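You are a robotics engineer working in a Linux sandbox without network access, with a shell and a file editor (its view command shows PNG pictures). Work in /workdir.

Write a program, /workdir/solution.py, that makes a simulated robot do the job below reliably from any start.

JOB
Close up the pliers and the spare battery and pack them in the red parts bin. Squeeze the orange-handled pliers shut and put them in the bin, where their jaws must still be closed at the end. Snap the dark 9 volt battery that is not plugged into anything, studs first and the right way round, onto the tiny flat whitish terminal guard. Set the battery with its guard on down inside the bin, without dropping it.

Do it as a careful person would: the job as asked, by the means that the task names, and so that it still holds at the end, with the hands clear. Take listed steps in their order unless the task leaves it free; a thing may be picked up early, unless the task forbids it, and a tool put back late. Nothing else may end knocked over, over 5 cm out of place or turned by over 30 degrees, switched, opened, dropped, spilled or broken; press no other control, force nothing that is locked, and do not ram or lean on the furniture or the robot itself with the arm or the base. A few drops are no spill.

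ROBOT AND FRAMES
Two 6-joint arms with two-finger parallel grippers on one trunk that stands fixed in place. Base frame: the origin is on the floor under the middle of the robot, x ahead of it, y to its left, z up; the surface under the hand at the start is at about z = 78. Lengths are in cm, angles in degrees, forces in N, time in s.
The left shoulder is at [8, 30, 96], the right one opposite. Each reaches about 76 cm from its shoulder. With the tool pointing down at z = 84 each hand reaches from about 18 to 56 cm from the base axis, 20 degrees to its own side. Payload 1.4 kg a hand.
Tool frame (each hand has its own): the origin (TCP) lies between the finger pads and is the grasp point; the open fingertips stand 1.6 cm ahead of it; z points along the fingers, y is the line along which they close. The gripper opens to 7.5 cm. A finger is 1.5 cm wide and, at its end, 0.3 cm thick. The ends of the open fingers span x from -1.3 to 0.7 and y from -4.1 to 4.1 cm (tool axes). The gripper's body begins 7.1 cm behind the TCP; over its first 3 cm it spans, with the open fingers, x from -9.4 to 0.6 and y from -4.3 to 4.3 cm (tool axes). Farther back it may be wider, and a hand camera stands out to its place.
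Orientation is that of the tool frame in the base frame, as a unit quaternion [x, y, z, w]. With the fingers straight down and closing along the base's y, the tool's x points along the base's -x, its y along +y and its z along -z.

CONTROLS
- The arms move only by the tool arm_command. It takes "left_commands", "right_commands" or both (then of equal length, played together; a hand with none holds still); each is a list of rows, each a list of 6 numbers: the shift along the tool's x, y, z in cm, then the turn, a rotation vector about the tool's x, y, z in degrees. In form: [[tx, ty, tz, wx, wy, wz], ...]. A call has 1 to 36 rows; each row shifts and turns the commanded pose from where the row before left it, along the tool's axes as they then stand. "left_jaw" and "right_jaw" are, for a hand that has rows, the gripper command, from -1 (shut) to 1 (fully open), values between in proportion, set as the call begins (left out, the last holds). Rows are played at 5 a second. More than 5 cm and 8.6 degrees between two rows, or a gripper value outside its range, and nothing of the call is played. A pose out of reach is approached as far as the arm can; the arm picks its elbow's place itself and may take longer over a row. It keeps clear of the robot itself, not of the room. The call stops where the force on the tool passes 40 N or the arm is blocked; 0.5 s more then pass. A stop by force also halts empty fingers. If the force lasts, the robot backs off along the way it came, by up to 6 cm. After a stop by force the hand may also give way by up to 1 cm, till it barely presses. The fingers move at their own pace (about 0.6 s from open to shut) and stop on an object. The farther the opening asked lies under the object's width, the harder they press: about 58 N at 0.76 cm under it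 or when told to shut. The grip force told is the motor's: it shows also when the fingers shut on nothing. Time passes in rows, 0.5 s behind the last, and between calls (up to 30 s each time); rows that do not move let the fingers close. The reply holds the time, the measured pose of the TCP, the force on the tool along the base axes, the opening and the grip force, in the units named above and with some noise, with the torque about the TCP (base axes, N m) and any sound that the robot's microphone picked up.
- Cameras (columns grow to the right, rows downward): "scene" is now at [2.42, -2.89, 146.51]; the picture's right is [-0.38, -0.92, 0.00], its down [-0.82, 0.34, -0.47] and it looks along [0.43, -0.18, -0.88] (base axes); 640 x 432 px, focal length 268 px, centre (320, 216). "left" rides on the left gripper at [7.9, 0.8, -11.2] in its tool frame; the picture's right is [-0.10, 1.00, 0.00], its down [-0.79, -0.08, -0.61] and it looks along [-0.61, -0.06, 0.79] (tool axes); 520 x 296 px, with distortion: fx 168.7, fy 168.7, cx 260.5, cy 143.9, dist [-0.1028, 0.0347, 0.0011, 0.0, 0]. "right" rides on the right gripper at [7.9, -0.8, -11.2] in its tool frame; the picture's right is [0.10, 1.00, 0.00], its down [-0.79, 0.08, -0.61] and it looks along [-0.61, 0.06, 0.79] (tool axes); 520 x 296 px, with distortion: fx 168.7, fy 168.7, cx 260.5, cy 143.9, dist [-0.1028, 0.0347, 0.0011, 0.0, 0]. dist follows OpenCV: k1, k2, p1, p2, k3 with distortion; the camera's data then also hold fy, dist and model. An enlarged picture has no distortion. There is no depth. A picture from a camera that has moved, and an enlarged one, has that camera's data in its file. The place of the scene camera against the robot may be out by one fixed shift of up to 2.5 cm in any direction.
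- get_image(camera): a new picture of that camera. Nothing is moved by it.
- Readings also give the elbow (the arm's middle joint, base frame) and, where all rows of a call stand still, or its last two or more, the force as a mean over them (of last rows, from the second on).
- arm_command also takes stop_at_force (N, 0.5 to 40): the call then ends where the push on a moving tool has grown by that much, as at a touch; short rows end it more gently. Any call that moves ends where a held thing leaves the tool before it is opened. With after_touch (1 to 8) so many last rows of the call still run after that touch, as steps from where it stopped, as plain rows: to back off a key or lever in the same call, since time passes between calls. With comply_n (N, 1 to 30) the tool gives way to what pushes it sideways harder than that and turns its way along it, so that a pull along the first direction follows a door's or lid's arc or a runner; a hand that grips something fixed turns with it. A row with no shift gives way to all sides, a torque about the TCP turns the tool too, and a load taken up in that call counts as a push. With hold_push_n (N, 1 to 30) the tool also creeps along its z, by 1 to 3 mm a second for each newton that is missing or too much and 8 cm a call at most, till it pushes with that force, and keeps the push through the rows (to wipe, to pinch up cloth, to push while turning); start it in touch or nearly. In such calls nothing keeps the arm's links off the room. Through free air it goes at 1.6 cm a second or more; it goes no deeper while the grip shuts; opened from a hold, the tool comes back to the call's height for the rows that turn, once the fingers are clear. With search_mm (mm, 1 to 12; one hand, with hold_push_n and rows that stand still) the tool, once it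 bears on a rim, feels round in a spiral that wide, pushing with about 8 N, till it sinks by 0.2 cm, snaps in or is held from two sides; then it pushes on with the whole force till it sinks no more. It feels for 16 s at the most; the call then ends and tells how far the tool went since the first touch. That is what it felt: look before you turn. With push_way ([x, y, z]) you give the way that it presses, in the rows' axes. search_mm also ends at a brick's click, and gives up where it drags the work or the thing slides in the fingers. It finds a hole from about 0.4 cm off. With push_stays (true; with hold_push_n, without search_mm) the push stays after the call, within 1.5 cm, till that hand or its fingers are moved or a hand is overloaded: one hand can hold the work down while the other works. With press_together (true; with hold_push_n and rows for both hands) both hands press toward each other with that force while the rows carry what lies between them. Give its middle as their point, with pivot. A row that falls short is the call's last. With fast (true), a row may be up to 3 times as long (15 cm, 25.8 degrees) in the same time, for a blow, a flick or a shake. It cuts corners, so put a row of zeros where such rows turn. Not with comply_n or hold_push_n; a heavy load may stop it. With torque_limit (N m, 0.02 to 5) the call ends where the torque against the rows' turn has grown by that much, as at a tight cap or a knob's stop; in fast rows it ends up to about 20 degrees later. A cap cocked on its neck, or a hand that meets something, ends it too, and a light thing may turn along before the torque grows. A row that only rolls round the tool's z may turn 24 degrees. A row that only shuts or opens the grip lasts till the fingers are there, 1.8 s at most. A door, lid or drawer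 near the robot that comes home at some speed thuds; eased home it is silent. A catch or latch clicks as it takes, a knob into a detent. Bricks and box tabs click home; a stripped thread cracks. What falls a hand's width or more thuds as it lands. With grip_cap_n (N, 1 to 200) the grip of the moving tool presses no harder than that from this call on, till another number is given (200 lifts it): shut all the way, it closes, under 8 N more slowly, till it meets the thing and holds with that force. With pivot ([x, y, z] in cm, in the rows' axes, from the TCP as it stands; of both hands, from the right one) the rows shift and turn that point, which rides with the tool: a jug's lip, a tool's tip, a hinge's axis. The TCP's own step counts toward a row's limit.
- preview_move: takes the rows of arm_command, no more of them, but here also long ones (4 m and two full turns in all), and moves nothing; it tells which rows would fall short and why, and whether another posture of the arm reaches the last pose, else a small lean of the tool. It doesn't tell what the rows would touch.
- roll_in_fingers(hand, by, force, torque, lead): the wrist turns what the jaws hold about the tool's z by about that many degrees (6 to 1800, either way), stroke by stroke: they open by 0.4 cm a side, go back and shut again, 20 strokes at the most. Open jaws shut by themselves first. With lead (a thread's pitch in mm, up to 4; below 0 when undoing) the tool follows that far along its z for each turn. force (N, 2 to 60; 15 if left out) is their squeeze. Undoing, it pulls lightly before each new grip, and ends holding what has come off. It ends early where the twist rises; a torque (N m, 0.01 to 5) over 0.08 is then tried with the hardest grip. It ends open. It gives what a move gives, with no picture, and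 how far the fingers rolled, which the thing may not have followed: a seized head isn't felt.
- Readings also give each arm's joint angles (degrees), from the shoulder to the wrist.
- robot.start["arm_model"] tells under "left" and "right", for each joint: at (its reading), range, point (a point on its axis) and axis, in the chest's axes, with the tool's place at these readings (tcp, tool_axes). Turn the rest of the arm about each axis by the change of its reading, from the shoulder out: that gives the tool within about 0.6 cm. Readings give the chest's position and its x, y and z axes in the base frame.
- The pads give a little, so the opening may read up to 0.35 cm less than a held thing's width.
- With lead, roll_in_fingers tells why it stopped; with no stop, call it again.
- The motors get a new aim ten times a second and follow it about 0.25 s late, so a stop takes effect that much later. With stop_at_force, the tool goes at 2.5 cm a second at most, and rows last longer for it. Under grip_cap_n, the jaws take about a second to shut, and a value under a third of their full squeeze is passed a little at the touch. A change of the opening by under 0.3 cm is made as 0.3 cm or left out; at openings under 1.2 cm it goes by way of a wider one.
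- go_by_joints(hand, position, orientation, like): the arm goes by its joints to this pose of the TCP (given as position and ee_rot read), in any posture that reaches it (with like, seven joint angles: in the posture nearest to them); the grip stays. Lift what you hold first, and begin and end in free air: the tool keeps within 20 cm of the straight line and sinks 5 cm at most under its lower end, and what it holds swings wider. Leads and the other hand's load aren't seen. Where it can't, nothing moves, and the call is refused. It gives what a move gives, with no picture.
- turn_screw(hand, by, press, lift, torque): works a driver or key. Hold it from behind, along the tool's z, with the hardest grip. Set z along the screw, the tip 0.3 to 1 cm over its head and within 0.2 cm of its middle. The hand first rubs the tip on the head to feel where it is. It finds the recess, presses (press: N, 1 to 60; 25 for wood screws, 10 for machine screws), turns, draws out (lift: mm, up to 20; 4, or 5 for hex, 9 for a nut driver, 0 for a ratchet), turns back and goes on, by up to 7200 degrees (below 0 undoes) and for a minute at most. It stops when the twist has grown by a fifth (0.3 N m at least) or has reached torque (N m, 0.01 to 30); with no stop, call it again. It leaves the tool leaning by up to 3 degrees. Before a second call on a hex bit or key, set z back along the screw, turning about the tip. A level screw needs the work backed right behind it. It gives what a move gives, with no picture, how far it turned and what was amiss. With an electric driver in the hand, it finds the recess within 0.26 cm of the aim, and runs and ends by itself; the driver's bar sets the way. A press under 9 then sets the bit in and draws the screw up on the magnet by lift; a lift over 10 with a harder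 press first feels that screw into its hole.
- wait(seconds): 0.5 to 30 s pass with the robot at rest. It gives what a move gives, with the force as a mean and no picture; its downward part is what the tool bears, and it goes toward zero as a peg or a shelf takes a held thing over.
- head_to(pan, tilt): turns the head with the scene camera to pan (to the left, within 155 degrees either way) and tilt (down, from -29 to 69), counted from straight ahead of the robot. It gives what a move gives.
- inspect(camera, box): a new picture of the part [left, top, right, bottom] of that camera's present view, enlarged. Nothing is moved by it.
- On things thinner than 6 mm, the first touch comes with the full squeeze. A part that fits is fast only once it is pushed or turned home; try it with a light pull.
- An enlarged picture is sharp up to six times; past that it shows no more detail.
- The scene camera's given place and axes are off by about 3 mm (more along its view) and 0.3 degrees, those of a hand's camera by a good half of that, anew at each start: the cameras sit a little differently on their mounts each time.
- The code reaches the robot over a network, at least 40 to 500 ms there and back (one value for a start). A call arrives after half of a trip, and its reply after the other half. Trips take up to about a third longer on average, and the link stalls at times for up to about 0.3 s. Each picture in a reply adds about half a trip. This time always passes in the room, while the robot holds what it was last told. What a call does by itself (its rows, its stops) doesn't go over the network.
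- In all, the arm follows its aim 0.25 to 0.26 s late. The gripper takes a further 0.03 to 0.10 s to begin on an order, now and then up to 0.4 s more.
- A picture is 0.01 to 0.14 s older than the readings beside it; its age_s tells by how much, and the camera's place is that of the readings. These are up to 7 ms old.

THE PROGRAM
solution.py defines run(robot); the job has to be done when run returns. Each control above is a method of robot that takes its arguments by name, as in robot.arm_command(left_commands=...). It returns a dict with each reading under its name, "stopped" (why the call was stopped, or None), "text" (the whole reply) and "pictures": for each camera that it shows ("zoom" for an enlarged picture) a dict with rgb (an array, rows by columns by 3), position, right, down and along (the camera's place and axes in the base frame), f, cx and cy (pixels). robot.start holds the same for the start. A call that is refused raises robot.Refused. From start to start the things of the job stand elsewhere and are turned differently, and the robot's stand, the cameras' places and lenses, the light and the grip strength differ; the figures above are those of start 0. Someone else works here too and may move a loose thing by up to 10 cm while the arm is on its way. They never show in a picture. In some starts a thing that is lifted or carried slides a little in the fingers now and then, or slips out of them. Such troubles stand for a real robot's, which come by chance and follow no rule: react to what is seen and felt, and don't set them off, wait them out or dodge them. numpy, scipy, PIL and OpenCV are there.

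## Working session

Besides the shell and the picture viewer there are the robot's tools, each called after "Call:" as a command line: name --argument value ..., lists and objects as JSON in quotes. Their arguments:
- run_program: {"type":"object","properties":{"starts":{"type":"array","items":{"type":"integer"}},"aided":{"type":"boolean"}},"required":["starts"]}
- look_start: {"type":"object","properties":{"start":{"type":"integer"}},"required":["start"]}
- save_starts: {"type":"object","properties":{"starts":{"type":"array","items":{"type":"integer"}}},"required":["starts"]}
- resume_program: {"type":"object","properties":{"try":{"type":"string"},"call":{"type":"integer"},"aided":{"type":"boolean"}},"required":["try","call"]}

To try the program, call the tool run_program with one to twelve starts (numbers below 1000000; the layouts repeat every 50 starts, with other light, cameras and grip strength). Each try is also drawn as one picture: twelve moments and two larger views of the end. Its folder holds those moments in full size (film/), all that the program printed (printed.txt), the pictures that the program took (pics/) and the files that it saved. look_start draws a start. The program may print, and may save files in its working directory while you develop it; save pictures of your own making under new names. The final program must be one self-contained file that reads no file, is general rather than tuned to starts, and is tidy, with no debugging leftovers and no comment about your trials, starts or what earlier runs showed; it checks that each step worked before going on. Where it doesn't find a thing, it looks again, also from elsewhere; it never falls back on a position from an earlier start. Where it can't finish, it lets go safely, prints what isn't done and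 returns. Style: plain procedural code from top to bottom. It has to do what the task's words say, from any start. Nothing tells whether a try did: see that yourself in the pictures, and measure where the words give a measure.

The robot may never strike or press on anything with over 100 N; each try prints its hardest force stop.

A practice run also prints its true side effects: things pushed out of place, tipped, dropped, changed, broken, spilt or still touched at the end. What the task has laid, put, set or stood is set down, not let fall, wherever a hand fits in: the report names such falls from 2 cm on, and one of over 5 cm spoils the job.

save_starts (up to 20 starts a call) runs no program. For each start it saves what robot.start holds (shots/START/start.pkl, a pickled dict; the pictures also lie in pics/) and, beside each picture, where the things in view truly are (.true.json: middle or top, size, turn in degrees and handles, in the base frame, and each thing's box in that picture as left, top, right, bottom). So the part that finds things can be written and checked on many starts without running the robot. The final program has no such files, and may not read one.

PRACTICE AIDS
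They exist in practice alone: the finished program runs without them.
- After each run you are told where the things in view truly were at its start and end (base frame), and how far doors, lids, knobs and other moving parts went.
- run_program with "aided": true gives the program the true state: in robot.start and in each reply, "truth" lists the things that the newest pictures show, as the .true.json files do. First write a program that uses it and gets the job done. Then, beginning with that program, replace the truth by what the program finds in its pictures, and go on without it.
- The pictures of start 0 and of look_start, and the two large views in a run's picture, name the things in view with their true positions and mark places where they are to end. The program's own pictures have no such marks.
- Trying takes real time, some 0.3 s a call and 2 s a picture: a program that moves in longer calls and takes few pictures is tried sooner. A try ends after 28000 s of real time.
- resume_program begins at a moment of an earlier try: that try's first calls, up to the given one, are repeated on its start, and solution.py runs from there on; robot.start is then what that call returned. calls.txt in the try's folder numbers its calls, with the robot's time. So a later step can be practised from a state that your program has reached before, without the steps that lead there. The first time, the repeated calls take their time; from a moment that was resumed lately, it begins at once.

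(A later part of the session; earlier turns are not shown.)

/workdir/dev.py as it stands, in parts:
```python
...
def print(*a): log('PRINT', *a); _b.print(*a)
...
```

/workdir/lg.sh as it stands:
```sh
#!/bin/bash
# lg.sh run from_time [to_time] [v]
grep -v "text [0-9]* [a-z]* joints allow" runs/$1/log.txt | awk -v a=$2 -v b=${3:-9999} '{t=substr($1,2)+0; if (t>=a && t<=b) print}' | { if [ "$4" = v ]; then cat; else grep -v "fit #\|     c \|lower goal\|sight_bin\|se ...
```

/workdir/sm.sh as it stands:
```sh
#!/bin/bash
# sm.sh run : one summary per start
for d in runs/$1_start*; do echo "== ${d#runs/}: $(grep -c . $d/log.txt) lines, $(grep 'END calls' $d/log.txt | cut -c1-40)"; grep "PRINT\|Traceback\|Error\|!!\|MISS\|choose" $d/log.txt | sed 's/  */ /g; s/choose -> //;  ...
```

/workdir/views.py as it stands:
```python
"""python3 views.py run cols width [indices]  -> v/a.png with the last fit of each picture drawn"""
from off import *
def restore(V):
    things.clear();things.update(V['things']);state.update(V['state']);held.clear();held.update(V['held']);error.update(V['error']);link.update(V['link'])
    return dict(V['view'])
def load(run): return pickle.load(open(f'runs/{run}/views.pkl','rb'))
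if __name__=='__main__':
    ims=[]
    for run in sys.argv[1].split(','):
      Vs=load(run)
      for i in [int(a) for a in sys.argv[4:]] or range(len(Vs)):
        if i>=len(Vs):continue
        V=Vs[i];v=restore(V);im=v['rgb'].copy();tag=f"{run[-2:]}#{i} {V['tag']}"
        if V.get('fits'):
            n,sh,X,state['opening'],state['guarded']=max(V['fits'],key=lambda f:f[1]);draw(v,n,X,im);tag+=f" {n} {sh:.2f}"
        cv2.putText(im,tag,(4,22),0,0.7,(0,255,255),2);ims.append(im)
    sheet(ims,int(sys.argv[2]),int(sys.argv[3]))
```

```bash
cd /workdir && ./sm.sh 027 | cut -c1-200 | head -150
```

```text
== 027_start0: 524 lines, [684] END calls 499 real 1313 cpu 156 {'
[49] pliers right width 6.5 goal [ 48.94 -10.82 78.36] y-90.2 t2.1 final True
[87] pliers right width 6.56 goal [ 49.28 -10.87 78.68] y-89.6 t2.2 final True
[131] PRINT Trouble: the pliers did not come down where it should.
[141] pliers right width 6.53 goal [49.17 -9.67 78.37] y-89.9 t0.9 final True
[204] battery left width 2.6 goal [34.16 16.09 78.6 ] y137.5 t0.0 final True
[247] battery left width 2.55 goal [34.16 16.09 78.6 ] y137.5 t0.0 final True
[264] battery left width 2.55 goal [34.16 16.09 78.6 ] y137.5 t0.0 final True
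[324] MISS [ 0.04 -0.1 ]
[328] !! arm_command 278 None snap
[339] battery left width 2.53 goal [30. 9. 78.4] y-120.0 t0.0 final False
[374] battery right width 2.6 goal [ 44.81 -12.49 78.91] y89.9 t3.8 final True
[418] battery right width 2.55 goal [ 44.95 -11.95 78.82] y90.7 t0.6 final True
[455] battery right width 2.53 goal [ 52.91 -11.94 78.94] y-159.5 t4.8 final True
[478] PRINT Trouble: the right arm is at the end of its reach.
[487] battery right width 2.53 goal [ 53.09 -12.35 78.87] y-153.6 t3.2 final True
[507] battery right width 2.53 goal [ 52.91 -13.91 79.06] y-1.3 t11.9 final True
[539] PRINT Trouble: no hand has room to move the battery.
[559] PRINT Trouble: no hand has room to move the battery.
[559] PRINT Trouble: no hand has room to move the battery.
[559] PRINT Trouble: no hand has room to move the battery.
[559] PRINT Trouble: no hand has room to move the battery.
[559] PRINT Trouble: no hand has room to move the battery.
[559] PRINT Trouble: no hand has room to move the battery.
[559] PRINT Trouble: no hand has room to move the battery.
[684] PRINT Not done: the battery is not packed.
== 027_start1: 615 lines, [644] END calls 621 real 903 cpu 77 {'he
[44] pliers left width 6.5 goal [53.2 -9.3 78.94] y-82.7 t16.0 final True
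[69] PRINT Trouble: the pliers is not where it was.
[116] PRINT Trouble: the pliers is not where it was.
[123] pliers right width 6.5 goal [ 29.53 -22.73 78. ] y-90.0 t0.0 final False
[155] pliers right width 6.54 goal [ 32.53 -22.73 78. ] y-90.0 t0.0 final False
[181] pliers left width 6.5 goal [53.17 -9.3 78.76] y-81.3 t14.0 final True
[217] PRINT Trouble: the left hand was held up.
[232] pliers left width 6.55 goal [53.63 -9.14 79.55] y-78.2 t14.5 final True
[314] PRINT Trouble: the left hand was held up.
[356] PRINT Trouble: no hand has room to move the pliers.
[432] PRINT Trouble: the pliers is not where it was.
[528] PRINT Trouble: the pliers is not where it was.
[570] PRINT Trouble: the right hand has no free way.
[638] PRINT Trouble: the pliers is not where it was.
[641] PRINT Trouble: the right hand was held up.
[644] PRINT Trouble: the right hand was held up.
[644] PRINT Not done: the pliers are not packed shut; the guard is not on the battery; the battery is not pack
== 027_start12: 231 lines, [249] END calls 235 real 423 cpu 37 {'he
[29] PRINT Trouble: the pliers is not where it was.
[103] pliers right width 6.5 goal [ 56.54 -16.76 78.64] y-84.4 t13.5 final True
[146] pliers right width 6.5 goal [ 56.83 -16.64 78.63] y-80.4 t12.9 final True
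[212] battery left width 2.6 goal [37.67 4.61 78.6 ] y-139.8 t0.0 final True
[243] PRINT Trouble: the battery is not where it was.
[249] PRINT Trouble: the bin cannot be found.
[249] PRINT Trouble: the bin cannot be found.
[249] PRINT Trouble: the bin cannot be found.
[249] PRINT Trouble: the bin cannot be found.
[249] PRINT Trouble: the bin cannot be found.
[249] PRINT Trouble: the bin cannot be found.
[249] PRINT Trouble: the bin cannot be found.
[249] PRINT Trouble: the bin cannot be found.
[249] PRINT Not done: the guard is not on the battery; the battery is not packed.
== 027_start14: 815 lines, [1030] END calls 793 real 1660 cpu 77 {'
[53] pliers right width 6.5 goal [61.65 -9.92 78.66] y-97.2 t9.5 final True
[93] PRINT Trouble: the pliers cannot be seen in the fingers.
[104] pliers right width 6.5 goal [61.63 -9.84 78.59] y-97.9 t9.4 final True
[120] PRINT Trouble: the pliers cannot be seen in the fingers.
[128] pliers right width 6.5 goal [61.62 -9.91 79.28] y-98.9 t11.6 final True
[217] guard left width 2.0 goal [39. 18. 78.] y150.0 t0.0 final True
[273] guard left width 1.9 goal [39. 18. 78.] y150.0 t0.0 final True
[303] battery left width 2.6 goal [39.01 17.97 78.6 ] y149.8 t0.0 final True
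[326] PRINT Trouble: the fingers did not get down beside the battery.
[332] battery left width 2.6 goal [39. 17.9 78.6] y149.4 t0.0 final True
[371] battery left width 2.52 goal [39. 17.9 78.6] y149.4 t0.0 final True
[388] battery left width 2.52 goal [39. 17.9 78.6] y149.4 t0.0 final True
[428] MISS [-0.12 0.16]
[475] MISS [-0.14 0.24]
[522] MISS [-0. 0.24]
[570] MISS [0.09 0.33]
[594] battery left width 2.52 goal [36. 15. 78.] y150.0 t0.0 final True
[621] PRINT Trouble: the battery does not snap onto the guard.
[628] battery left width 2.6 goal [37.56 19.65 78.6 ] y149.6 t0.0 final True
[667] battery left width 2.55 goal [37.56 19.65 78.6 ] y149.6 t0.0 final True
[684] battery left width 2.55 goal [37.56 19.65 78.6 ] y149.6 t0.0 final True
[730] MISS [-0.26 -0.26]
[781] MISS [-0.2 0.16]
[852] MISS [0.14 0.24]
[855] !! arm_command 669 None snap
[866] battery left width 2.52 goal [36. 15. 78.4] y120.0 t0.0 final False
[900] battery right width 2.6 goal [ 64.82 -11.41 79. ] y159.9 t7.2 final True
[952] battery right width 2.52 goal [ 64.97 -11.02 79.02] y162.9 t8.2 final True
[1030] PRINT Done.
== 027_start22: 325 lines, [485] END calls 336 real 912 cpu 160 {'h
[48] pliers right width 6.5 goal [56.13 -9.97 79.33] y-90.8 t4.7 final True
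[86] pliers right width 6.46 goal [56.24 -9.92 78.34] y-90.4 t3.4 final True
[150] PRINT Trouble: the pliers did not come down where it should.
[166] pliers right width 6.46 goal [56.46 -9.79 78.35] y-86.2 t2.3 final True
[219] guard left width 2.0 goal [36. 6. 78.] y-120.0 t0.0 final True
[280] PRINT Trouble: no hand has room to move the guard.
[304] PRINT Trouble: no hand has room to move the guard.
[304] PRINT Trouble: no hand has room to move the guard.
[304] PRINT Trouble: no hand has room to move the guard.
[304] PRINT Trouble: no hand has room to move the guard.
[304] PRINT Trouble: no hand has room to move the guard.
[304] PRINT Trouble: no hand has room to move the guard.
[304] PRINT Trouble: no hand has room to move the guard.
[304] PRINT Trouble: no hand has room to move the guard.
[485] PRINT Not done: the guard is not on the battery; the battery is not packed.
== 027_start31: 355 lines, [479] END calls 328 real 889 cpu 56 {'he
[30] PRINT Trouble: the pliers is not where it was.
[88] pliers left width 6.5 goal [56.35 15.17 78.82] y80.7 t18.1 final True
[143] PRINT Trouble: the left hand was held up.
[160] pliers left width 6.25 goal [56.05 15.25 78.75] y82.1 t14.6 final True
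[180] PRINT Trouble: the pliers cannot be seen in the fingers.
[192] pliers left width 6.25 goal [56.17 15.21 78.78] y82.1 t15.7 final True
[212] PRINT Trouble: the pliers cannot be seen in the fingers.
[225] pliers left width 6.25 goal [56.27 15.27 78.84] y80.9 t15.5 final True
[245] PRINT Trouble: the pliers cannot be seen in the fingers.
[257] pliers left width 6.25 goal [56.6 15.21 78.93] y78.6 t18.1 final True
[276] PRINT Trouble: the pliers cannot be seen in the fingers.
[291] pliers left width 6.25 goal [56.17 15.37 78.81] y81.2 t15.9 final True
[311] PRINT Trouble: the pliers cannot be seen in the fingers.
[325] pliers left width 6.25 goal [56. 15.22 78.8 ] y81.6 t15.1 final True
[345] PRINT Trouble: the pliers cannot be seen in the fingers.
[360] pliers left width 6.25 goal [56.23 15.35 78.83] y80.9 t15.5 final True
[379] PRINT Trouble: the pliers cannot be seen in the fingers.
[393] pliers left width 6.25 goal [56.4 15.24 79.02] y81.6 t17.2 final True
[416] PRINT Trouble: the pliers cannot be seen in the fingers.
[416] pliers left width 6.25 goal [35.53 -4.72 78. ] y-90.0 t0.0 final True
[437] pliers left width 6.25 goal [35.53 -4.72 78. ] y-90.0 t0.0 final True
[479] PRINT Not done: the pliers are not packed shut; the guard is not on the battery; the battery is not pack
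```

```bash
cd /workdir && W=230 ./lg.sh 027_start1 0 130 v | grep -v "     c \|lower goal" | cut -c1-230
```

```text
[1] text 2 taken
[1] route -> right to [ 36. -38. 99.] q [-25. -1. 105. 63. 33. -66.] least 6.00 top 99 call 2
[5] route -> left to [36. 38. 99.] q [ 25. -1. 105. 63. -33. 66.] least 6.00 top 99 call 4
[9] find -> bin [50.54 -4.52 78. ] y179.9 t0.0 open 30 head -1.13 TRUE [52.6, -3.9, 84.2] y180.0 t0
[9] find -> pliers [ 32.24 -18.54 78. ] y-86.3 t0.0 open 30 head -1.13 TRUE [36.5, -14.1, 78.9] y-100.0 t0 pivot [34.5, -18.1, 78.9] open 30.0
[9] find -> battery [51.17 19.4 78. ] y-90.0 t0.0 open 30 head -1.13 TRUE [53.0, 20.0, 80.3] y-90.0 t0
[9] find -> guard [39.7 15.61 78. ] y106.1 t0.0 open 30 head -1.13 TRUE [41.7, 16.2, 78.3] y106.0 t0
[9] fit #5 left bin 0.99 moved [-0.52 1.28 0.59] [ 0.65 -1.6 0.87]
[9] fit #5 left bin 0.99 moved [-0. -0. 0.] [-0. 0. -0.]
[9] sight_bin -> left True err [-2.14 -0.79 -0.58] [-0.65 1.6 -0.87]
[9] fit #6 right bin 0.98 moved [ 1.21 1.42 -1.84] [-3.19 -0.7 -0.28]
[9] fit #6 right bin 0.98 moved [ 0. 0. -0.] [-0. -0. 0.]
[9] sight_bin -> right True err [-2.11 -0.89 0.07] [ 3.22 0.61 -3.32]
[19] set_gap -> right 5.8: 5.8 force 0.1
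[19] route -> right to [ 32.49 -22.5 83.68] q [ 15. 14. 122. 46. -13. 99.] least 2.61 top 99 call 16
[27] sight_bin -> right False err [-2.11 -0.89 0.07] [ 3.22 0.61 -3.32]
[27] fit #8 right pliers 0.87 moved [-0.15 0.47 0.65] [ 0. 0. -2.26]
[27] fit #8 right pliers 0.57 moved [ 0.12 -0.12 0.09] [-0. -0. 0.83]
[27] fit #8 right pliers 0.84 moved [0. 0.02 0.27] [-0. 0. -0.12]
[27] fit #8 right pliers 0.87 moved [-0. 0.02 0.06] [ 0. 0. -0.05]
[27] look -> right pliers [ 32.24 -18.54 78. ] y-86.3 t0.0 err [-1.8 -1.05 -0.64] [ 3.22 0.53 -6.01] TRUE [36.5, -14.1, 78.9] y-100.0 t0 pivot [34.5, -18.1, 78.9] open 30.0
[29] fit #9 right pliers 0.90 moved [-0. -0.06 -0.06] [ 0.01 0. -0.23]
[29] fit #9 right pliers 0.66 moved [-0.05 -0.23 0.07] [ 0. -0. -1.69]
[29] fit #9 right pliers 0.89 moved [-0.01 0.03 0.22] [-0. 0. -0.07]
[29] fit #9 right pliers 0.90 moved [ 0. -0. -0.01] [ 0. 0. -0.]
[29] look -> right pliers [ 32.24 -18.61 78. ] y-86.5 t0.0 err [-1.8 -1.05 -0.56] [ 3.21 0.52 -6.01] TRUE [36.5, -14.1, 78.9] y-100.0 t0 pivot [34.5, -18.1, 78.9] open 30.0
[30] c [ 32.59 -22.5 82.18] r [-0.06 -0.43 0.41] F [2.3, 1.2, 0.8] gap 5.8 strain [-0.2 -0.15 -0.28] 
[31] c [ 32.34 -22.63 81.55] r [-0.05 0.04 0.14] F [-0.7, -0.4, 1.3] gap 5.8 strain [-0.07 -0.08 -0.25] 
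[32] c [ 32.54 -22.56 81.01] r [-0.05 -0.12 0.15] F [-0.5, 0.2, 1.9] gap 5.8 strain [-0.13 -0.09 -0.31] 
[32] c [ 32.44 -22.54 80.73] r [-0.13 -0.04 0.14] F [0.1, 0.7, 0.9] gap 5.8 strain [-0.1 -0.12 -0.33] 
[33] c [ 32.49 -22.58 80.43] r [-0.04 0.2 0.13] F [-0.2, 0.4, 1.3] gap 5.8 strain [-0.11 -0.1 -0.33] 
[34] c [ 32.59 -22.55 80.1 ] r [ 0.03 -0.21 -0.01] F [-0.6, -1.0, 2.2] gap 5.8 strain [-0.22 -0.11 -0.29] 
[35] c [ 32.42 -22.61 79.81] r [ 0.03 -0.21 -0.01] F [-0.2, 0.8, 0.6] gap 5.8 strain [-0.16 -0.07 -0.31] 
[36] c [ 32.45 -22.59 79.66] r [-0.05 -0.13 -0.01] F [-1.0, 0.0, 2.2] gap 5.8 strain [-0.14 -0.05 -0.29] 
[36] lower -> right height -0.02 off [-0.03 -0.03 -0.02] [-0.05 -0.13 -0.01] F [-1.0, 0.0, 2.2]
[38] set_gap -> right 0.0: 2.3 force 49.6
[40] set_gap -> right 3.9: 3.9 force 0.1
[44] fit #10 right pliers 0.85 moved [ 0.04 0. -0.1 ] [0. 0. 2.]
[44] fit #10 right pliers 0.85 moved [ 0. -0. -0.01] [-0. 0. -0.]
[44] fit #10 right pliers 0.71 moved [ 0.01 0.05 -0.24] [0. 0. 0.16]
[44] fit #10 right pliers 0.67 moved [ 0.01 0.18 -0.3 ] [0. 0. 0.47]
[44] look -> right pliers [ 32.19 -18.36 78. ] y-89.5 t0.0 err [-1.8 -1.05 -0.45] [ 3.21 0.52 -6.01] TRUE [35.6, -13.5, 78.9] y-88.0 t0 pivot [34.4, -17.8, 78.9] open 0.0
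[44] choose -> pliers left width 6.5 grip z [ 0.34 0. -0.94] goal [53.2 -9.3 78.94] y-82.7 t16.0 final True
[44] route -> right to [ 34.2 -39.05 98.55] q [-25. -1. 105. 63. 33. -66.] least 3.68 top 99 call 41
[57] set_gap -> left 7.5: 7.5 force 0.0
[57] route -> left to [ 32.25 -13.96 83.71] q [-56. 53. 59. 51. -9. 31.] least 2.20 top 99 call 48
[69] fit #11 left bin 0.93 moved [ 0.17 -0.61 -0.21] [-2.56 0.78 -2.45]
[69] fit #11 left bin 0.93 moved [ 0.01 -0.04 -0.03] [-0.15 0.05 -0.03]
[69] sight_bin -> left True err [-1.5 0.26 -1.01] [ 2.05 0.72 -1.35]
[69] fit #12 left pliers 0.30 moved [ 0.17 -1.07 0.12] [ 0. -0. 1.17]
[69] fit #12 left pliers 0.31 moved [-0.01 -0.05 0.02] [ 0. -0. -0.13]
[69] fit #12 left pliers 0.24 moved [ 0.05 0.15 -0.09] [-0. -0. -0.91]
[69] fit #12 left pliers 0.24 moved [0.06 0.24 0.03] [ 0. 0. -2.81]
[69] PRINT Trouble: the pliers is not where it was.
[73] route -> left to [34.5 38.26 97.99] q [ 25. -1. 105. 63. -33. 66.] least 4.37 top 98 call 60
[83] find -> bin [50.53 -4.51 78. ] y179.9 t0.0 open 0 head -1.13 TRUE [52.6, -3.9, 84.2] y180.0 t0
[83] find -> pliers [ 30.62 -24.39 78. ] y-121.3 t0.0 open 9 head -1.13 TRUE [36.3, -21.1, 78.9] y-124.0 t0 pivot [32.9, -23.9, 78.9] open 7.5
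[83] find -> battery [51.18 19.4 78. ] y-90.1 t0.0 open 9 head -1.13 TRUE [53.0, 20.0, 80.3] y-90.0 t0
[83] find -> guard [39.71 15.61 78. ] y106.0 t0.0 open 9 head -1.13 TRUE [41.7, 16.2, 78.3] y106.0 t0
[83] fit #18 left bin 0.99 moved [ 1.45 -1.98 -2.11] [ 2.7 -0.85 -0.59]
[83] fit #18 left bin 1.00 moved [0. 0. 0.] [ 0.01 -0.01 0.01]
[83] sight_bin -> left True err [-2.19 -0.79 -0.61] [-0.67 1.56 -0.8 ]
[83] fit #19 right bin 0.94 moved [ 0.22 0.32 -0.55] [ 0.01 -0.16 0.93]
[83] fit #19 right bin 0.94 moved [0. 0. 0.] [ 0. -0. -0.]
[83] sight_bin -> right True err [-2.09 -0.89 0.16] [ 3.17 0.76 -3.35]
[93] set_gap -> right 5.8: 5.8 force 0.1
[93] route -> right to [ 28.31 -28.19 83.68] q [ 11. 4. 135. 35. 5. -51.] least 2.76 top 99 call 75
[96] sight_bin -> right False err [-2.09 -0.89 0.16] [ 3.17 0.76 -3.35]
[96] fit #21 right pliers 0.69 moved [-0.15 -0.23 0.57] [ 0.01 -0. -3.08]
[96] fit #21 right pliers 0.57 moved [-0.4 -0.78 0.17] [-0. -0. -1.35]
[96] fit #21 right pliers 0.55 moved [-0.07 -0.12 0.14] [0. 0. 1.14]
[96] fit #21 right pliers 0.69 moved [-0.02 -0.04 0.07] [ 0. -0. -0.07]
[96] fit #21 right pliers 0.55 moved [ 0.2 0.31 -0.17] [ 0. -0. -0.45]
[96] fit #21 right pliers 0.56 moved [0.08 0.12 0.01] [ 0. -0. -2.74]
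[96] look -> right pliers [ 30.62 -24.39 78. ] y-121.3 t0.0 err [-2.53 -0.46 -0.47] [ 3.17 0.71 -5.2 ] TRUE [36.3, -21.1, 78.9] y-124.0 t0 pivot [32.9, -23.9, 78.9] open 7.5
[100] fit #22 right pliers 0.73 moved [0.2 0.25 0.07] [ 0.02 -0. -0.2 ]
[100] fit #22 right pliers 0.58 moved [-0.41 -0.76 0.17] [-0. 0. -1.17]
[100] fit #22 right pliers 0.59 moved [-0.08 -0.12 0.11] [0. 0. 1.1]
[100] fit #22 right pliers 0.73 moved [-0. -0. 0.01] [ 0. -0. -0.01]
[100] fit #22 right pliers 0.62 moved [ 0.22 0.32 -0.2 ] [ 0. -0. -0.53]
[100] fit #22 right pliers 0.61 moved [ 0.13 0.21 -0.07] [ 0. -0. -2.61]
[100] look -> right pliers [ 30.7 -24.51 78. ] y-121.5 t0.0 err [-2.53 -0.45 -0.55] [ 3.15 0.71 -5.2 ] TRUE [36.3, -21.1, 78.9] y-124.0 t0 pivot [32.9, -23.9, 78.9] open 7.5
[102] c [ 28.82 -28.27 82.4 ] r [-0.01 -1.05 0.13] F [-1.9, 0.6, 1.2] gap 5.8 strain [ 0.01 -0.06 -0.11] 
[102] c [ 28.57 -28.33 81.92] r [-0.11 -0.3 -0.11] F [-0.3, 0.0, 1.9] gap 5.8 strain [-0.18 -0.02 -0.22] 
[103] c [ 28.37 -28.28 81.28] r [-0.16 0.57 -0.03] F [1.1, -0.1, 1.6] gap 5.8 strain [-0.17 -0.02 -0.18] 
[104] c [ 28.4 -28.29 80.77] r [-0.01 0. -0.08] F [-0.7, 0.7, 1.7] gap 5.8 strain [-0.18 -0.01 -0.26] 
[105] c [ 28.4 -28.3 80.47] r [-0.01 0. -0.08] F [0.1, -0.1, 1.6] gap 5.8 strain [-0.2 0.01 -0.26] 
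[106] c [ 28.4 -28.3 80.11] r [ 0.15 -0.05 -0.08] F [0.4, 0.8, 2.7] gap 5.8 strain [-0.22 0.03 -0.2 ] 
[107] c [ 28.39 -28.3 79.86] r [ 0.05 0.16 -0.06] F [0.2, 1.5, 2.3] gap 5.8 strain [-0.23 0.04 -0.25] 
[107] c [ 28.36 -28.24 79.66] r [ 0.1 -0.2 -0.1] F [0.0, 0.2, 1.4] gap 5.8 strain [-0.21 -0.01 -0.22] 
[107] lower -> right height -0.02 off [-0.02 0.05 -0.02] [ 0.1 -0.2 -0.1] F [0.0, 0.2, 1.4]
[110] set_gap -> right 0.0: 2.27 force 50.0
[112] set_gap -> right 3.9: 3.87 force 0.0
[116] fit #23 right pliers 0.55 moved [ 0.05 0.13 -0. ] [-0. -0. 1.42]
[116] fit #23 right pliers 0.55 moved [ 0. 0. -0.] [-0. -0. 0.]
[116] fit #23 right pliers 0.38 moved [ 0.13 -0.05 -0.02] [-0. -0. -0.47]
[116] fit #23 right pliers 0.36 moved [-0.34 -0.35 -0.09] [ 0. -0. -3.04]
[116] PRINT Trouble: the pliers is not where it was.
[120] route -> right to [ 33.47 -38.45 98.45] q [-25. -1. 105. 63. 33. -66.] least 6.00 top 98 call 104
[123] find -> bin [50.54 -4.51 78. ] y179.9 t0.0 open 0 head -1.12 TRUE [52.6, -3.9, 84.2] y180.0 t0
[123] find -> pliers [ 30.58 -24.3 78. ] y-121.0 t0.0 open 0 head -1.12 TRUE [36.2, -20.9, 78.9] y-121.0 t0 pivot [33.0, -23.9, 78.9] open 0.0
[123] find -> battery [51.18 19.4 78. ] y-90.1 t0.0 open 0 head -1.12 TRUE [53.0, 20.0, 80.3] y-90.0 t0
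[123] find -> guard [39.71 15.61 78. ] y106.0 t0.0 open 0 head -1.12 TRUE [41.7, 16.2, 78.3] y106.0 t0
[123] fit #29 left bin 0.99 moved [-0.05 0.4 -0.01] [-0.04 0.01 -0.07]
[123] fit #29 left bin 0.99 moved [-0. -0. 0.] [-0. 0. -0.]
[123] sight_bin -> left True err [-2.2 -0.79 -0.57] [-0.63 1.55 -0.73]
[123] fit #30 right bin 0.94 moved [ 0.66 1.15 -0.79] [-0.1 0.03 1.69]
[123] fit #30 right bin 0.94 moved [ 0. 0. -0.] [-0. -0. -0.]
[123] sight_bin -> right True err [-2.06 -0.93 0.17] [ 3.24 0.74 -3.28]
[123] choose -> pliers right width 6.5 grip z [-0.34 0. -0.94] goal [ 29.53 -22.73 78. ] y-90.0 t0.0 final False
```

```bash
cd /workdir && python3 views.py 027_start1 3 520 10 11 12 21 22 23 && python3 - <<'E'
from views import *
Vs=load('027_start1')
for i in range(9,16): print(i,Vs[i]['link']['clock'],Vs[i]['T']['pliers handle'].get('pivot'),Vs[i]['T']['pliers handle'].get('now'))
E
```

```text
9 28.8 [34.5, -18.1, 78.9] 30.0
10 44.0 [34.4, -17.8, 78.9] 0.0
11 68.7 [32.9, -23.9, 78.9] 7.5
12 68.7 [32.9, -23.9, 78.9] 7.5
13 83.1 [32.9, -23.9, 78.9] 7.5
14 83.1 [32.9, -23.9, 78.9] 7.5
15 83.1 [32.9, -23.9, 78.9] 7.5
```

View /workdir/v/a.png

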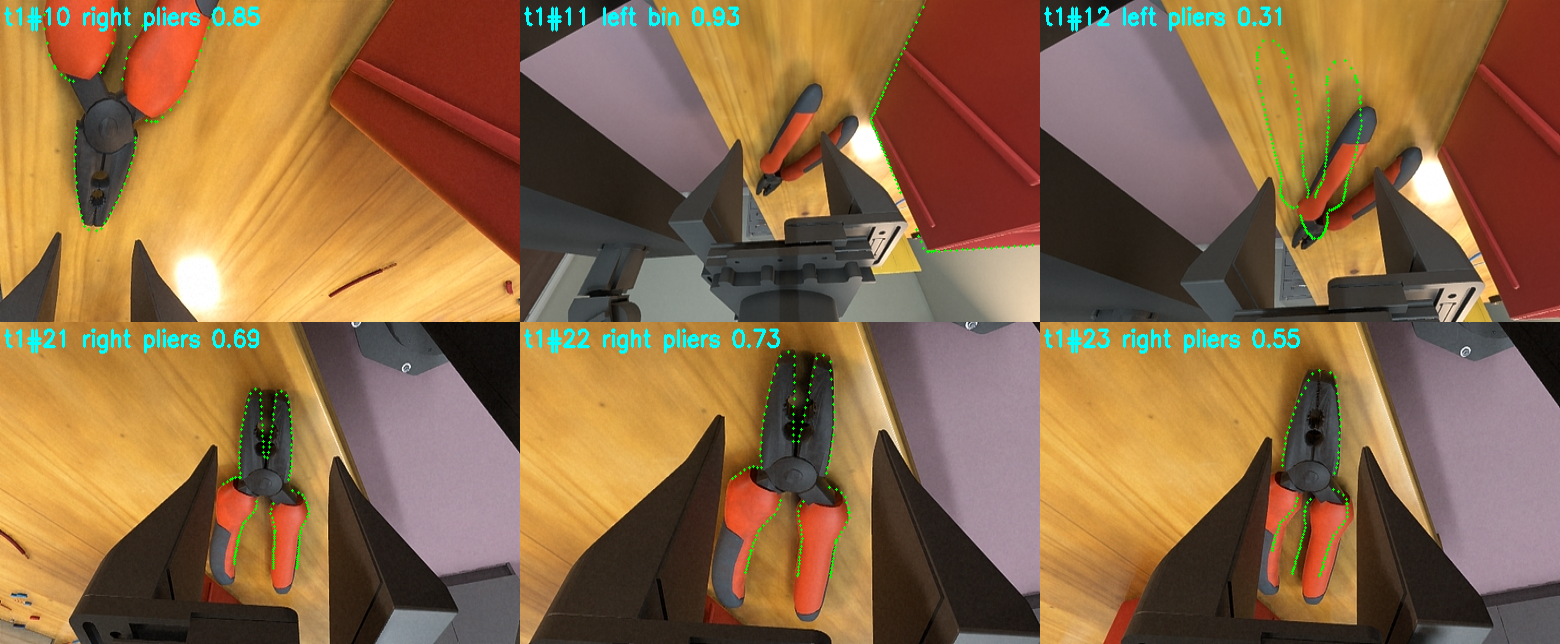

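```bash
cd /workdir && python3 - <<'E'
from views import *
Vs=load('027_start1')
for i,V in enumerate(Vs): print(i,V['link']['clock'],V['tag'],V['state']['face'],V['state']['opening'],[(f[0][:3],round(float(f[1]),2),f[3]) for f in V.get('fits',[])])
E
```

```text
0 8.7 scene 1 30 []
1 8.7 scene 1 30 [('bin', 0.97, 30)]
2 8.7 scene 1 30 [('pli', 0.77, 30), ('pli', 0.56, 30), ('pli', 0.5, 15), ('pli', 0.35, 15), ('pli', 0.36, 0), ('pli', 0.27, 0), ('pli', 0.48, 24), ('pli', 0.57, 27), ('pli', 0.78, 30)]
3 8.7 scene 1 30 [('bat', 0.92, 30), ('bat', 0.31, 30), ('bat', 0.36, 30), ('bat', 0.81, 30)]
4 8.7 scene 1 30 [('gua', 1.0, 30)]
5 8.7 left 1 30 [('bin', 0.99, 30), ('bin', 0.99, 30)]
6 8.7 right 1 30 [('bin', 0.98, 30), ('bin', 0.98, 30)]
7 8.7 scene 1 30 []
8 26.8 right 1 30 [('pli', 0.87, 30), ('pli', 0.57, 24), ('pli', 0.84, 27), ('pli', 0.87, 30)]
9 28.8 right 1 30 [('pli', 0.9, 30), ('pli', 0.66, 24), ('pli', 0.89, 27), ('pli', 0.9, 30)]
10 44.0 right 1 0 [('pli', 0.85, 0), ('pli', 0.85, 0), ('pli', 0.71, 3), ('pli', 0.67, 6)]
11 68.7 left 1 0 [('bin', 0.93, 0), ('bin', 0.93, 0)]
12 68.7 left 1 0 [('pli', 0.3, 0), ('pli', 0.31, 0), ('pli', 0.24, 3), ('pli', 0.24, 6)]
13 83.1 scene 1 0 []
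14 83.1 scene 1 0 [('bin', 0.96, 0)]
15 83.1 scene 1 0 [('pli', 0.51, 30), ('pli', 0.35, 30), ('pli', 0.57, 15), ('pli', 0.45, 15), ('pli', 0.4, 0), ('pli', 0.45, 0), ('pli', 0.78, 9), ('pli', 0.64, 12), ('pli', 0.56, 15), ('pli', 0.57, 18), ('pli', 0.54, 21)]
16 83.1 scene 1 9 [('bat', 0.93, 9), ('bat', 0.31, 9), ('bat', 0.33, 9), ('bat', 0.82, 9)]
17 83.1 scene 1 9 [('gua', 1.0, 9)]
18 83.1 left 1 9 [('bin', 0.99, 9), ('bin', 1.0, 9)]
19 83.1 right 1 9 [('bin', 0.94, 9), ('bin', 0.94, 9)]
20 83.1 scene 1 9 []
21 96.4 right 1 9 [('pli', 0.69, 9), ('pli', 0.57, 3), ('pli', 0.55, 6), ('pli', 0.69, 9), ('pli', 0.55, 12), ('pli', 0.56, 15)]
22 100.3 right 1 9 [('pli', 0.73, 9), ('pli', 0.58, 3), ('pli', 0.59, 6), ('pli', 0.73, 9), ('pli', 0.62, 12), ('pli', 0.61, 15)]
23 116.0 right 1 0 [('pli', 0.55, 0), ('pli', 0.55, 0), ('pli', 0.38, 3), ('pli', 0.36, 6)]
24 123.2 scene 1 0 []
25 123.2 scene 1 0 [('bin', 0.98, 0)]
26 123.2 scene 1 0 [('pli', 0.34, 30), ('pli', 0.34, 30), ('pli', 0.52, 15), ('pli', 0.34, 15), ('pli', 0.74, 0), ('pli', 0.48, 0), ('pli', 0.78, 0), ('pli', 0.68, 3), ('pli', 0.59, 6)]
27 123.2 scene 1 0 [('bat', 0.93, 0), ('bat', 0.29, 0), ('bat', 0.33, 0), ('bat', 0.82, 0)]
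28 123.2 scene 1 0 [('gua', 1.0, 0)]
29 123.2 left 1 0 [('bin', 0.99, 0), ('bin', 0.99, 0)]
30 123.2 right 1 0 [('bin', 0.94, 0), ('bin', 0.94, 0)]
31 123.2 scene 1 0 []
32 138.8 right 1 0 [('bin', 1.0, 0), ('bin', 1.0, 0)]
33 138.8 right 1 0 [('pli', 0.78, 0), ('pli', 0.78, 0), ('pli', 0.57, 3), ('pli', 0.56, 6)]
34 141.2 right 1 0 [('pli', 0.83, 0), ('pli', 0.82, 0), ('pli', 0.58, 3), ('pli', 0.58, 6)]
35 154.9 right 1 0 [('pli', 0.7, 0), ('pli', 0.67, 0)]
36 160.7 right 1 0 [('pli', 0.95, 0)]
37 180.9 right 1 0 [('pli', 0.98, 0), ('pli', 0.98, 0), ('pli', 0.58, 3), ('pli', 0.6, 6)]
38 200.5 left 1 0 [('bin', 0.66, 0), ('bin', 0.66, 0)]
39 200.5 left 1 0 [('pli', 0.86, 0), ('pli', 0.86, 0), ('pli', 0.62, 3), ('pli', 0.59, 6)]
40 204.3 left 1 0 [('pli', 0.9, 0), ('pli', 0.9, 0), ('pli', 0.65, 3), ('pli', 0.64, 6)]
41 232.3 scene 1 0 []
42 232.3 scene 1 0 [('bin', 0.97, 0)]
43 232.3 scene 1 0 [('bat', 0.93, 0), ('bat', 0.3, 0), ('bat', 0.34, 0), ('bat', 0.82, 0)]
44 232.3 scene 1 0 [('gua', 1.0, 0)]
45 232.3 left 1 0 [('bin', 0.97, 0), ('bin', 0.98, 0)]
46 232.3 right 1 0 [('bin', 0.98, 0), ('bin', 0.98, 0)]
47 232.3 scene 1 0 []
48 238.6 left 1 0 [('bin', 0.95, 0), ('bin', 0.95, 0)]
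49 240.9 left 1 0 [('bin', 0.94, 0), ('bin', 0.95, 0)]
50 243.2 left 1 0 [('bin', 0.98, 0), ('bin', 0.98, 0)]
51 243.2 left 1 0 [('pli', 0.8, 0)]
52 247.2 left 1 0 [('bin', 0.97, 0), ('bin', 0.97, 0)]
53 250.5 left 1 0 [('bin', 0.98, 0), ('bin', 0.98, 0)]
54 253.8 left 1 0 [('bin', 0.94, 0), ('bin', 0.94, 0)]
55 257.2 left 1 0 [('bin', 0.94, 0), ('bin', 0.94, 0)]
56 260.5 left 1 0 [('bin', 0.93, 0), ('bin', 0.93, 0)]
57 263.8 left 1 0 [('bin', 0.86, 0), ('bin', 0.86, 0)]
58 270.3 left 1 0 [('bin', 0.88, 0), ('bin', 0.88, 0)]
59 273.8 left 1 0 [('bin', 0.99, 0), ('bin', 0.99, 0)]
60 277.1 left 1 0 [('bin', 0.95, 0), ('bin', 0.96, 0)]
61 280.4 left 1 0 [('bin', 0.98, 0), ('bin', 0.98, 0)]
62 285.6 left 1 0 [('pli', 0.69, 0), ('pli', 0.63, 0)]
63 335.9 scene 1 0 []
64 335.9 scene 1 0 [('bin', 0.98, 0)]
65 335.9 scene 1 0 [('bat', 0.93, 0), ('bat', 0.29, 0), ('bat', 0.33, 0), ('bat', 0.82, 0)]
66 335.9 scene 1 0 [('gua', 1.0, 0)]
67 335.9 left 1 0 [('bin', 1.0, 0), ('bin', 1.0, 0)]
68 335.9 right 1 0 [('bin', 0.98, 0), ('bin', 0.98, 0)]
69 335.9 left 1 0 []
70 335.9 right 1 0 []
71 342.0 left 1 0 [('bin', 0.87, 0), ('bin', 0.87, 0)]
72 342.0 left 1 0 []
73 349.4 right 1 0 [('bin', 0.75, 0), ('bin', 0.75, 0)]
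74 349.4 right 1 0 []
75 349.4 right 1 0 [('pli', 0.43, 30), ('pli', 0.55, 30), ('pli', 0.48, 15), ('pli', 0.64, 15), ('pli', 0.55, 0), ('pli', 0.73, 0), ('pli', 0.71, 0), ('pli', 0.67, 3), ('pli', 0.63, 6)]
76 355.6 scene -1 0 []
77 355.6 scene -1 0 []
78 355.6 scene -1 0 [('bin', 0.98, 0)]
79 355.6 scene -1 0 [('bat', 0.93, 0), ('bat', 0.29, 0), ('bat', 0.34, 0), ('bat', 0.82, 0)]
80 355.6 scene -1 0 [('gua', 1.0, 0)]
81 355.6 left -1 0 [('bin', 1.0, 0), ('bin', 1.0, 0)]
82 355.6 right -1 0 [('bin', 0.98, 0), ('bin', 0.98, 0)]
83 355.6 left -1 0 []
84 355.6 right -1 0 []
85 363.3 left -1 0 [('bin', 0.89, 0), ('bin', 0.9, 0)]
86 363.3 left -1 0 []
87 370.7 right -1 0 [('bin', 0.77, 0), ('bin', 0.77, 0)]
88 370.7 right -1 0 []
89 370.7 right -1 0 [('pli', 0.17, 30), ('pli', 0.26, 30), ('pli', 0.38, 15), ('pli', 0.18, 15), ('pli', 0.28, 0), ('pli', 0.17, 0), ('pli', 0.3, 9), ('pli', 0.44, 12), ('pli', 0.35, 15), ('pli', 0.32, 18), ('pli', 0.35, 21)]
90 370.7 right 1 12 [('pli', 0.43, 30), ('pli', 0.6, 30), ('pli', 0.54, 15), ('pli', 0.67, 15), ('pli', 0.52, 0), ('pli', 0.44, 0), ('pli', 0.66, 9), ('pli', 0.65, 12), ('pli', 0.67, 15), ('pli', 0.71, 18), ('pli', 0.66, 21)]
91 379.6 scene -1 18 []
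92 384.6 right -1 18 [('bin', 0.84, 18), ('bin', 0.84, 18)]
93 386.9 right -1 18 [('bin', 0.71, 18), ('bin', 0.71, 18)]
94 400.0 right -1 18 [('bin', 1.0, 18), ('bin', 1.0, 18)]
95 418.7 right -1 18 [('bin', 1.0, 18), ('bin', 1.0, 18)]
96 432.3 right -1 18 [('pli', 0.0, 18), ('pli', 0.0, 12), ('pli', 0.0, 15), ('pli', 0.0, 18), ('pli', 0.0, 21), ('pli', 0.0, 24)]
97 446.3 scene -1 12 []
98 446.3 scene -1 12 [('bin', 0.98, 12)]
99 446.3 scene -1 12 [('bat', 0.93, 12), ('bat', 0.3, 12), ('bat', 0.34, 12), ('bat', 0.82, 12)]
100 446.3 scene -1 12 [('gua', 1.0, 12)]
101 446.3 left -1 12 [('bin', 0.99, 12), ('bin', 0.99, 12)]
102 446.3 right -1 12 [('bin', 0.97, 12), ('bin', 0.97, 12)]
103 446.3 left -1 12 []
104 446.3 right -1 12 []
105 452.4 left -1 12 [('bin', 0.9, 12), ('bin', 0.89, 12)]
106 452.4 left -1 12 []
107 459.9 right -1 12 [('bin', 0.76, 12), ('bin', 0.77, 12)]
108 459.9 right -1 12 []
109 459.9 right -1 12 [('pli', 0.43, 30), ('pli', 0.48, 30), ('pli', 0.52, 15), ('pli', 0.6, 15), ('pli', 0.58, 0), ('pli', 0.46, 0), ('pli', 0.57, 9), ('pli', 0.65, 12), ('pli', 0.65, 15), ('pli', 0.59, 18), ('pli', 0.64, 21)]
110 466.1 scene -1 12 []
111 470.9 right -1 12 [('bin', 0.95, 12), ('bin', 0.95, 12)]
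112 473.2 right -1 12 [('bin', 0.71, 12), ('bin', 0.71, 12)]
113 475.6 right -1 12 [('bin', 0.91, 12), ('bin', 0.91, 12)]
114 486.4 right -1 12 [('bin', 0.88, 12), ('bin', 0.88, 12)]
115 489.8 right -1 12 [('bin', 0.82, 12), ('bin', 0.82, 12)]
116 493.1 right -1 12 [('bin', 0.94, 12), ('bin', 0.94, 12)]
117 509.1 right -1 12 [('bin', 0.96, 12), ('bin', 0.96, 12)]
118 512.4 right -1 12 [('bin', 0.97, 12), ('bin', 0.97, 12)]
119 515.7 right -1 12 [('bin', 0.97, 12), ('bin', 0.97, 12)]
120 528.5 right -1 12 [('pli', 0.0, 12), ('pli', 0.0, 6), ('pli', 0.0, 9), ('pli', 0.0, 12), ('pli', 0.0, 15), ('pli', 0.0, 18)]
121 543.9 scene -1 6 []
122 543.9 scene -1 6 [('bin', 0.98, 6)]
123 543.9 scene -1 6 [('bat', 0.36, 6), ('bat', 0.4, 6), ('bat', 0.37, 6), ('bat', 0.29, 6)]
124 543.9 scene -1 6 [('bat', 0.93, 6), ('bat', 0.3, 6), ('bat', 0.34, 6), ('bat', 0.82, 6)]
125 543.9 scene -1 6 [('gua', 1.0, 6)]
126 543.9 left -1 6 [('bin', 0.99, 6), ('bin', 0.99, 6)]
127 543.9 right -1 6 [('bin', 0.98, 6), ('bin', 0.98, 6)]
128 543.9 left -1 6 []
129 543.9 right -1 6 []
130 551.7 left -1 6 [('bin', 0.88, 6), ('bin', 0.89, 6)]
131 551.7 left -1 6 []
132 559.2 right -1 6 [('bin', 0.78, 6), ('bin', 0.78, 6)]
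133 559.2 right -1 6 []
134 559.2 right -1 6 [('pli', 0.46, 30), ('pli', 0.46, 30), ('pli', 0.67, 15), ('pli', 0.51, 15), ('pli', 0.62, 0), ('pli', 0.6, 0), ('pli', 0.8, 9), ('pli', 0.82, 12), ('pli', 0.71, 15), ('pli', 0.66, 18), ('pli', 0.66, 21)]
135 566.8 scene 1 12 []
136 569.6 scene 1 12 []
137 569.6 scene 1 12 [('bin', 0.98, 12)]
138 569.6 scene 1 12 [('bat', 0.37, 12), ('bat', 0.42, 12), ('bat', 0.37, 12), ('bat', 0.31, 12)]
139 569.6 scene 1 12 [('bat', 0.93, 12), ('bat', 0.3, 12), ('bat', 0.33, 12), ('bat', 0.82, 12)]
140 569.6 scene 1 12 [('gua', 1.0, 12)]
141 569.6 left 1 12 [('bin', 0.99, 12), ('bin', 0.99, 12)]
142 569.6 right 1 12 [('bin', 0.98, 12), ('bin', 0.98, 12)]
143 569.6 left 1 12 []
144 569.6 left 1 12 [('pli', 0.62, 30), ('pli', 0.0, 30), ('pli', 0.35, 15), ('pli', 0.0, 15), ('pli', 0.51, 0), ('pli', 0.26, 0), ('pli', 0.51, 24), ('pli', 0.51, 27), ('pli', 0.57, 30)]
145 569.6 right 1 30 []
146 580.6 left 1 30 [('bin', 0.88, 30), ('bin', 0.9, 30)]
147 580.6 left 1 30 []
148 588.1 right 1 30 [('bin', 0.78, 30), ('bin', 0.78, 30)]
149 588.1 right 1 30 []
150 588.1 right 1 30 [('pli', 0.68, 30), ('pli', 0.49, 30), ('pli', 0.56, 15), ('pli', 0.62, 15), ('pli', 0.62, 0), ('pli', 0.67, 0), ('pli', 0.67, 24), ('pli', 0.66, 27), ('pli', 0.68, 30)]
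151 595.6 scene 1 24 []
152 600.6 right 1 24 [('bin', 0.83, 24), ('bin', 0.81, 24)]
153 603.0 right 1 24 [('bin', 0.73, 24), ('bin', 0.73, 24)]
154 605.3 right 1 24 [('bin', 0.84, 24), ('bin', 0.84, 24)]
155 609.3 right 1 24 [('bin', 0.58, 24), ('bin', 0.58, 24)]
156 612.7 right 1 24 [('bin', 0.57, 24), ('bin', 0.57, 24)]
157 616.0 right 1 24 [('bin', 0.55, 24), ('bin', 0.55, 24)]
158 619.5 right 1 24 [('bin', 0.59, 24), ('bin', 0.59, 24)]
159 622.8 right 1 24 [('bin', 0.65, 24), ('bin', 0.65, 24)]
160 626.2 right 1 24 [('bin', 0.66, 24), ('bin', 0.66, 24)]
161 629.6 right 1 24 [('bin', 0.82, 24), ('bin', 0.8, 24)]
162 633.0 right 1 24 [('bin', 0.95, 24), ('bin', 0.95, 24)]
163 637.8 right 1 24 [('pli', 0.0, 24), ('pli', 0.0, 18), ('pli', 0.0, 21), ('pli', 0.0, 24), ('pli', 0.0, 27), ('pli', 0.0, 30)]
```

```bash
cd /workdir && W=200 ./lg.sh 027_start1 123 360 | cut -c1-200
```

```text
[123] find -> bin [50.54 -4.51 78. ] y179.9 t0.0 open 0 head -1.12 TRUE [52.6, -3.9, 84.2] y180.0 t0
[123] find -> pliers [ 30.58 -24.3 78. ] y-121.0 t0.0 open 0 head -1.12 TRUE [36.2, -20.9, 78.9] y-121.0 t0 pivot [33.0, -23.9, 78.9] open 0.0
[123] find -> battery [51.18 19.4 78. ] y-90.1 t0.0 open 0 head -1.12 TRUE [53.0, 20.0, 80.3] y-90.0 t0
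[123] find -> guard [39.71 15.61 78. ] y106.0 t0.0 open 0 head -1.12 TRUE [41.7, 16.2, 78.3] y106.0 t0
[123] choose -> pliers right width 6.5 grip z [-0.34 0. -0.94] goal [ 29.53 -22.73 78. ] y-90.0 t0.0 final False
[134] route -> right to [ 32.52 -21.27 83.71] q [ 19. 10. 128. 28. 10. -43.] least 2.20 top 99 call 116
[139] look -> right pliers [ 30.76 -25.21 78. ] y-120.0 t0.0 err [-2.49 -1.26 -0.5 ] [ 2.62 1.24 -3.4 ] TRUE [36.2, -20.9, 78.9] y-121.0 t0 pivot [33.0, -23.9, 78.9] open 0.0
[141] look -> right pliers [ 30.83 -25.3 78. ] y-120.1 t0.0 err [-2.49 -1.26 -0.46] [ 2.62 1.25 -3.4 ] TRUE [36.2, -20.9, 78.9] y-121.0 t0 pivot [33.0, -23.9, 78.9] open 0.0
[148] lower -> right height -0.10 off [-0.03 -0.03 -0.1 ] [-0.08 0.34 -0.01] F [0.8, 0.0, 1.3]
[155] check_grip -> slid 0.21 gap 6.54 in tool [ 3.96 -0.01 0.37] now [ 30.95 -25.36 81.97] y-119.7 t0.6 TRUE [36.3, -20.9, 82.8] y-120.0 t0 pivot [33.1, -24.0, 82.8] open -0.0
[155] choose -> pliers right width 6.54 grip z [-0.33 0. -0.94] goal [ 32.53 -22.73 78. ] y-90.0 t0.0 final False
[155] route -> right to [ 32.54 -19.1 83.65] q [ 22. 14. 121. 39. 15. -70.] least 2.77 top 84 call 138
[161] check_grip -> slid 0.17 gap 6.54 in tool [ 4.02 -0.02 0.43] now [ 32.7 -22.69 82.1 ] y-89.9 t0.3 TRUE [35.9, -17.1, 83.0] y-90.0 t2 pivot [34.6, -21.4, 83.1] open -0.0
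[175] lower -> right height -0.13 off [ 0.09 0.06 -0.09] [ 0.02 -0.08 -0.04] F [-1.8, -0.1, 1.8]
[181] look -> right pliers [ 32.66 -22.42 78. ] y-89.6 t0.0 err [-2.49 -1.25 -0.63] [ 2.57 1.25 -3.4 ] TRUE [35.9, -17.2, 78.9] y-90.0 t0 pivot [34.6, -21.4, 78.9] open 0.0
[181] choose -> pliers left width 6.5 grip z [ 0.5 0. -0.87] goal [53.17 -9.3 78.76] y-81.3 t14.0 final True
[181] route -> right to [ 33.51 -39.25 98.37] q [-25. -1. 105. 63. 33. -66.] least 3.98 top 98 call 166
[189] route -> left to [ 32.72 -17.88 83.69] q [-56. 53. 60. 41. -14. 30.] least 2.20 top 98 call 171
[200] look -> left pliers [ 32.46 -22.59 78. ] y-91.2 t0.0 err [-1.33 0.09 -1.46] [ 0.85 1.2 -1. ] TRUE [35.9, -17.2, 78.9] y-90.0 t0 pivot [34.6, -21.4, 78.9] open 0.0
[204] look -> left pliers [ 32.4 -22.65 78. ] y-91.3 t0.0 err [-1.33 0.08 -1.45] [ 0.9 1.18 -1. ] TRUE [35.9, -17.2, 78.9] y-90.0 t0 pivot [34.6, -21.4, 78.9] open 0.0
[210] lower -> left height 0.00 off [-0.13 0.15 0. ] [0.48 0.21 0.12] F [-1.6, 3.9, 1.4]
[217] PRINT Trouble: the left hand was held up.
[221] route -> left to [34.67 38.08 97.55] q [ 25. -1. 105. 63. -33. 66.] least 2.61 top 102 call 201
[232] find -> bin [50.53 -4.51 78. ] y179.9 t0.0 open 0 head -1.13 TRUE [52.6, -3.9, 84.2] y180.0 t0
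[232] find -> battery [51.17 19.41 78. ] y-90.1 t0.0 open 0 head -1.13 TRUE [53.0, 20.0, 80.3] y-90.0 t0
[232] find -> guard [39.71 15.62 78. ] y106.0 t0.0 open 0 head -1.13 TRUE [41.7, 16.2, 78.3] y106.0 t0
[232] choose -> pliers left width 6.55 grip z [ 0.5 0. -0.87] goal [53.63 -9.14 79.55] y-78.2 t14.5 final True
[232] route -> left to [52.36 -4.64 84.97] q [-34. 54. 58. 35. -12. 43.] least 0.66 top 104 call 214
[243] check_grip -> slid 0.46 gap 6.5 in tool [-3.06 -0.11 3.9 ] now [53.82 6.02 93.88] y-68.7 t15.6 TRUE [55.5, 10.4, 95.9] y-67.0 t15 pivot [55.9, 6.1, 95.1] open -0.0
[243] route -> left to [52.36 -4.64 84.97] q [-36. 54. 59. 31. -12. 42.] least 0.75 top 108 call 221
[286] check_grip -> slid 0.14 gap 6.49 in tool [-3.03 -0.08 3.94] now [53.77 -9.17 83.35] y-76.5 t14.6 TRUE [55.8, -4.3, 83.9] y-76.0 t14 pivot [55.6, -8.7, 84.2] open -0.0
[308] lower -> left height -0.60 off [ 0.14 -0.05 -0.53] [-0.43 -0.23 0.15] F [-2.6, 2.0, 1.8]
[314] PRINT Trouble: the left hand was held up.
[318] route -> left to [33.99 38.33 97.81] q [ 25. -1. 105. 63. -33. 66.] least 0.62 top 99 call 305
[336] find -> bin [50.43 -4.58 78. ] y179.9 t0.0 open 0 head -1.13 TRUE [52.5, -4.0, 84.3] y180.0 t0
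[336] find -> pliers None open 0 head -1.13 TRUE [56.2, -4.2, 79.3] y-75.0 t0 pivot [56.1, -8.6, 79.3] open -0.0
[336] find -> battery [51.18 19.4 78. ] y-90.1 t0.0 open 0 head -1.13 TRUE [53.0, 20.0, 80.3] y-90.0 t0
[336] find -> guard [39.7 15.61 78. ] y106.0 t0.0 open 0 head -1.13 TRUE [41.7, 16.2, 78.3] y106.0 t0
[336] find -> pliers None open 0 head -1.13 TRUE [56.2, -4.2, 79.3] y-75.0 t0 pivot [56.1, -8.6, 79.3] open -0.0
[336] find -> pliers None open 0 head -1.13 TRUE [56.2, -4.2, 79.3] y-75.0 t0 pivot [56.1, -8.6, 79.3] open -0.0
[336] route -> left to [48.43 19.42 98. ] q [-11. 29. 68. 60. -11. 26.] least 6.00 top 99 call 327
[342] find -> pliers None open 0 head -1.13 TRUE [56.2, -4.2, 79.3] y-75.0 t0 pivot [56.1, -8.6, 79.3] open -0.0
[342] route -> left to [33.46 37.97 98.25] q [ 25. -1. 105. 63. -33. 66.] least 6.00 top 99 call 331
[346] route -> right to [ 48.43 -28.58 98. ] q [ 2. 28. 70. 62. 13. -40.] least 6.00 top 100 call 333
[349] find -> pliers [68.33 -6.05 78. ] y10.5 t0.0 open 0 head -1.13 TRUE [56.2, -4.2, 79.3] y-75.0 t0 pivot [56.1, -8.6, 79.3] open -0.0
[349] route -> right to [ 33.75 -38.97 98.76] q [-25. -1. 105. 63. 33. -66.] least 6.00 top 99 call 338
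[356] PRINT Trouble: no hand has room to move the pliers.
[356] find -> bin [50.43 -4.58 78. ] y179.9 t0.0 open 0 head -1.13 TRUE [52.5, -4.0, 84.3] y180.0 t0
[356] find -> pliers None open 0 head -1.13 TRUE [56.2, -4.2, 79.3] y-75.0 t0 pivot [56.1, -8.6, 79.3] open -0.0
[356] find -> battery [51.18 19.4 78. ] y-90.1 t0.0 open 0 head -1.13 TRUE [53.0, 20.0, 80.3] y-90.0 t0
[356] find -> guard [39.7 15.61 78. ] y106.0 t0.0 open 0 head -1.13 TRUE [41.7, 16.2, 78.3] y106.0 t0
[356] find -> pliers None open 0 head -1.13 TRUE [56.2, -4.2, 79.3] y-75.0 t0 pivot [56.1, -8.6, 79.3] open -0.0
[356] find -> pliers None open 0 head -1.13 TRUE [56.2, -4.2, 79.3] y-75.0 t0 pivot [56.1, -8.6, 79.3] open -0.0
[356] route -> left to [48.43 19.42 98. ] q [-11. 29. 68. 59. -11. 26.] least 5.92 top 99 call 349
```

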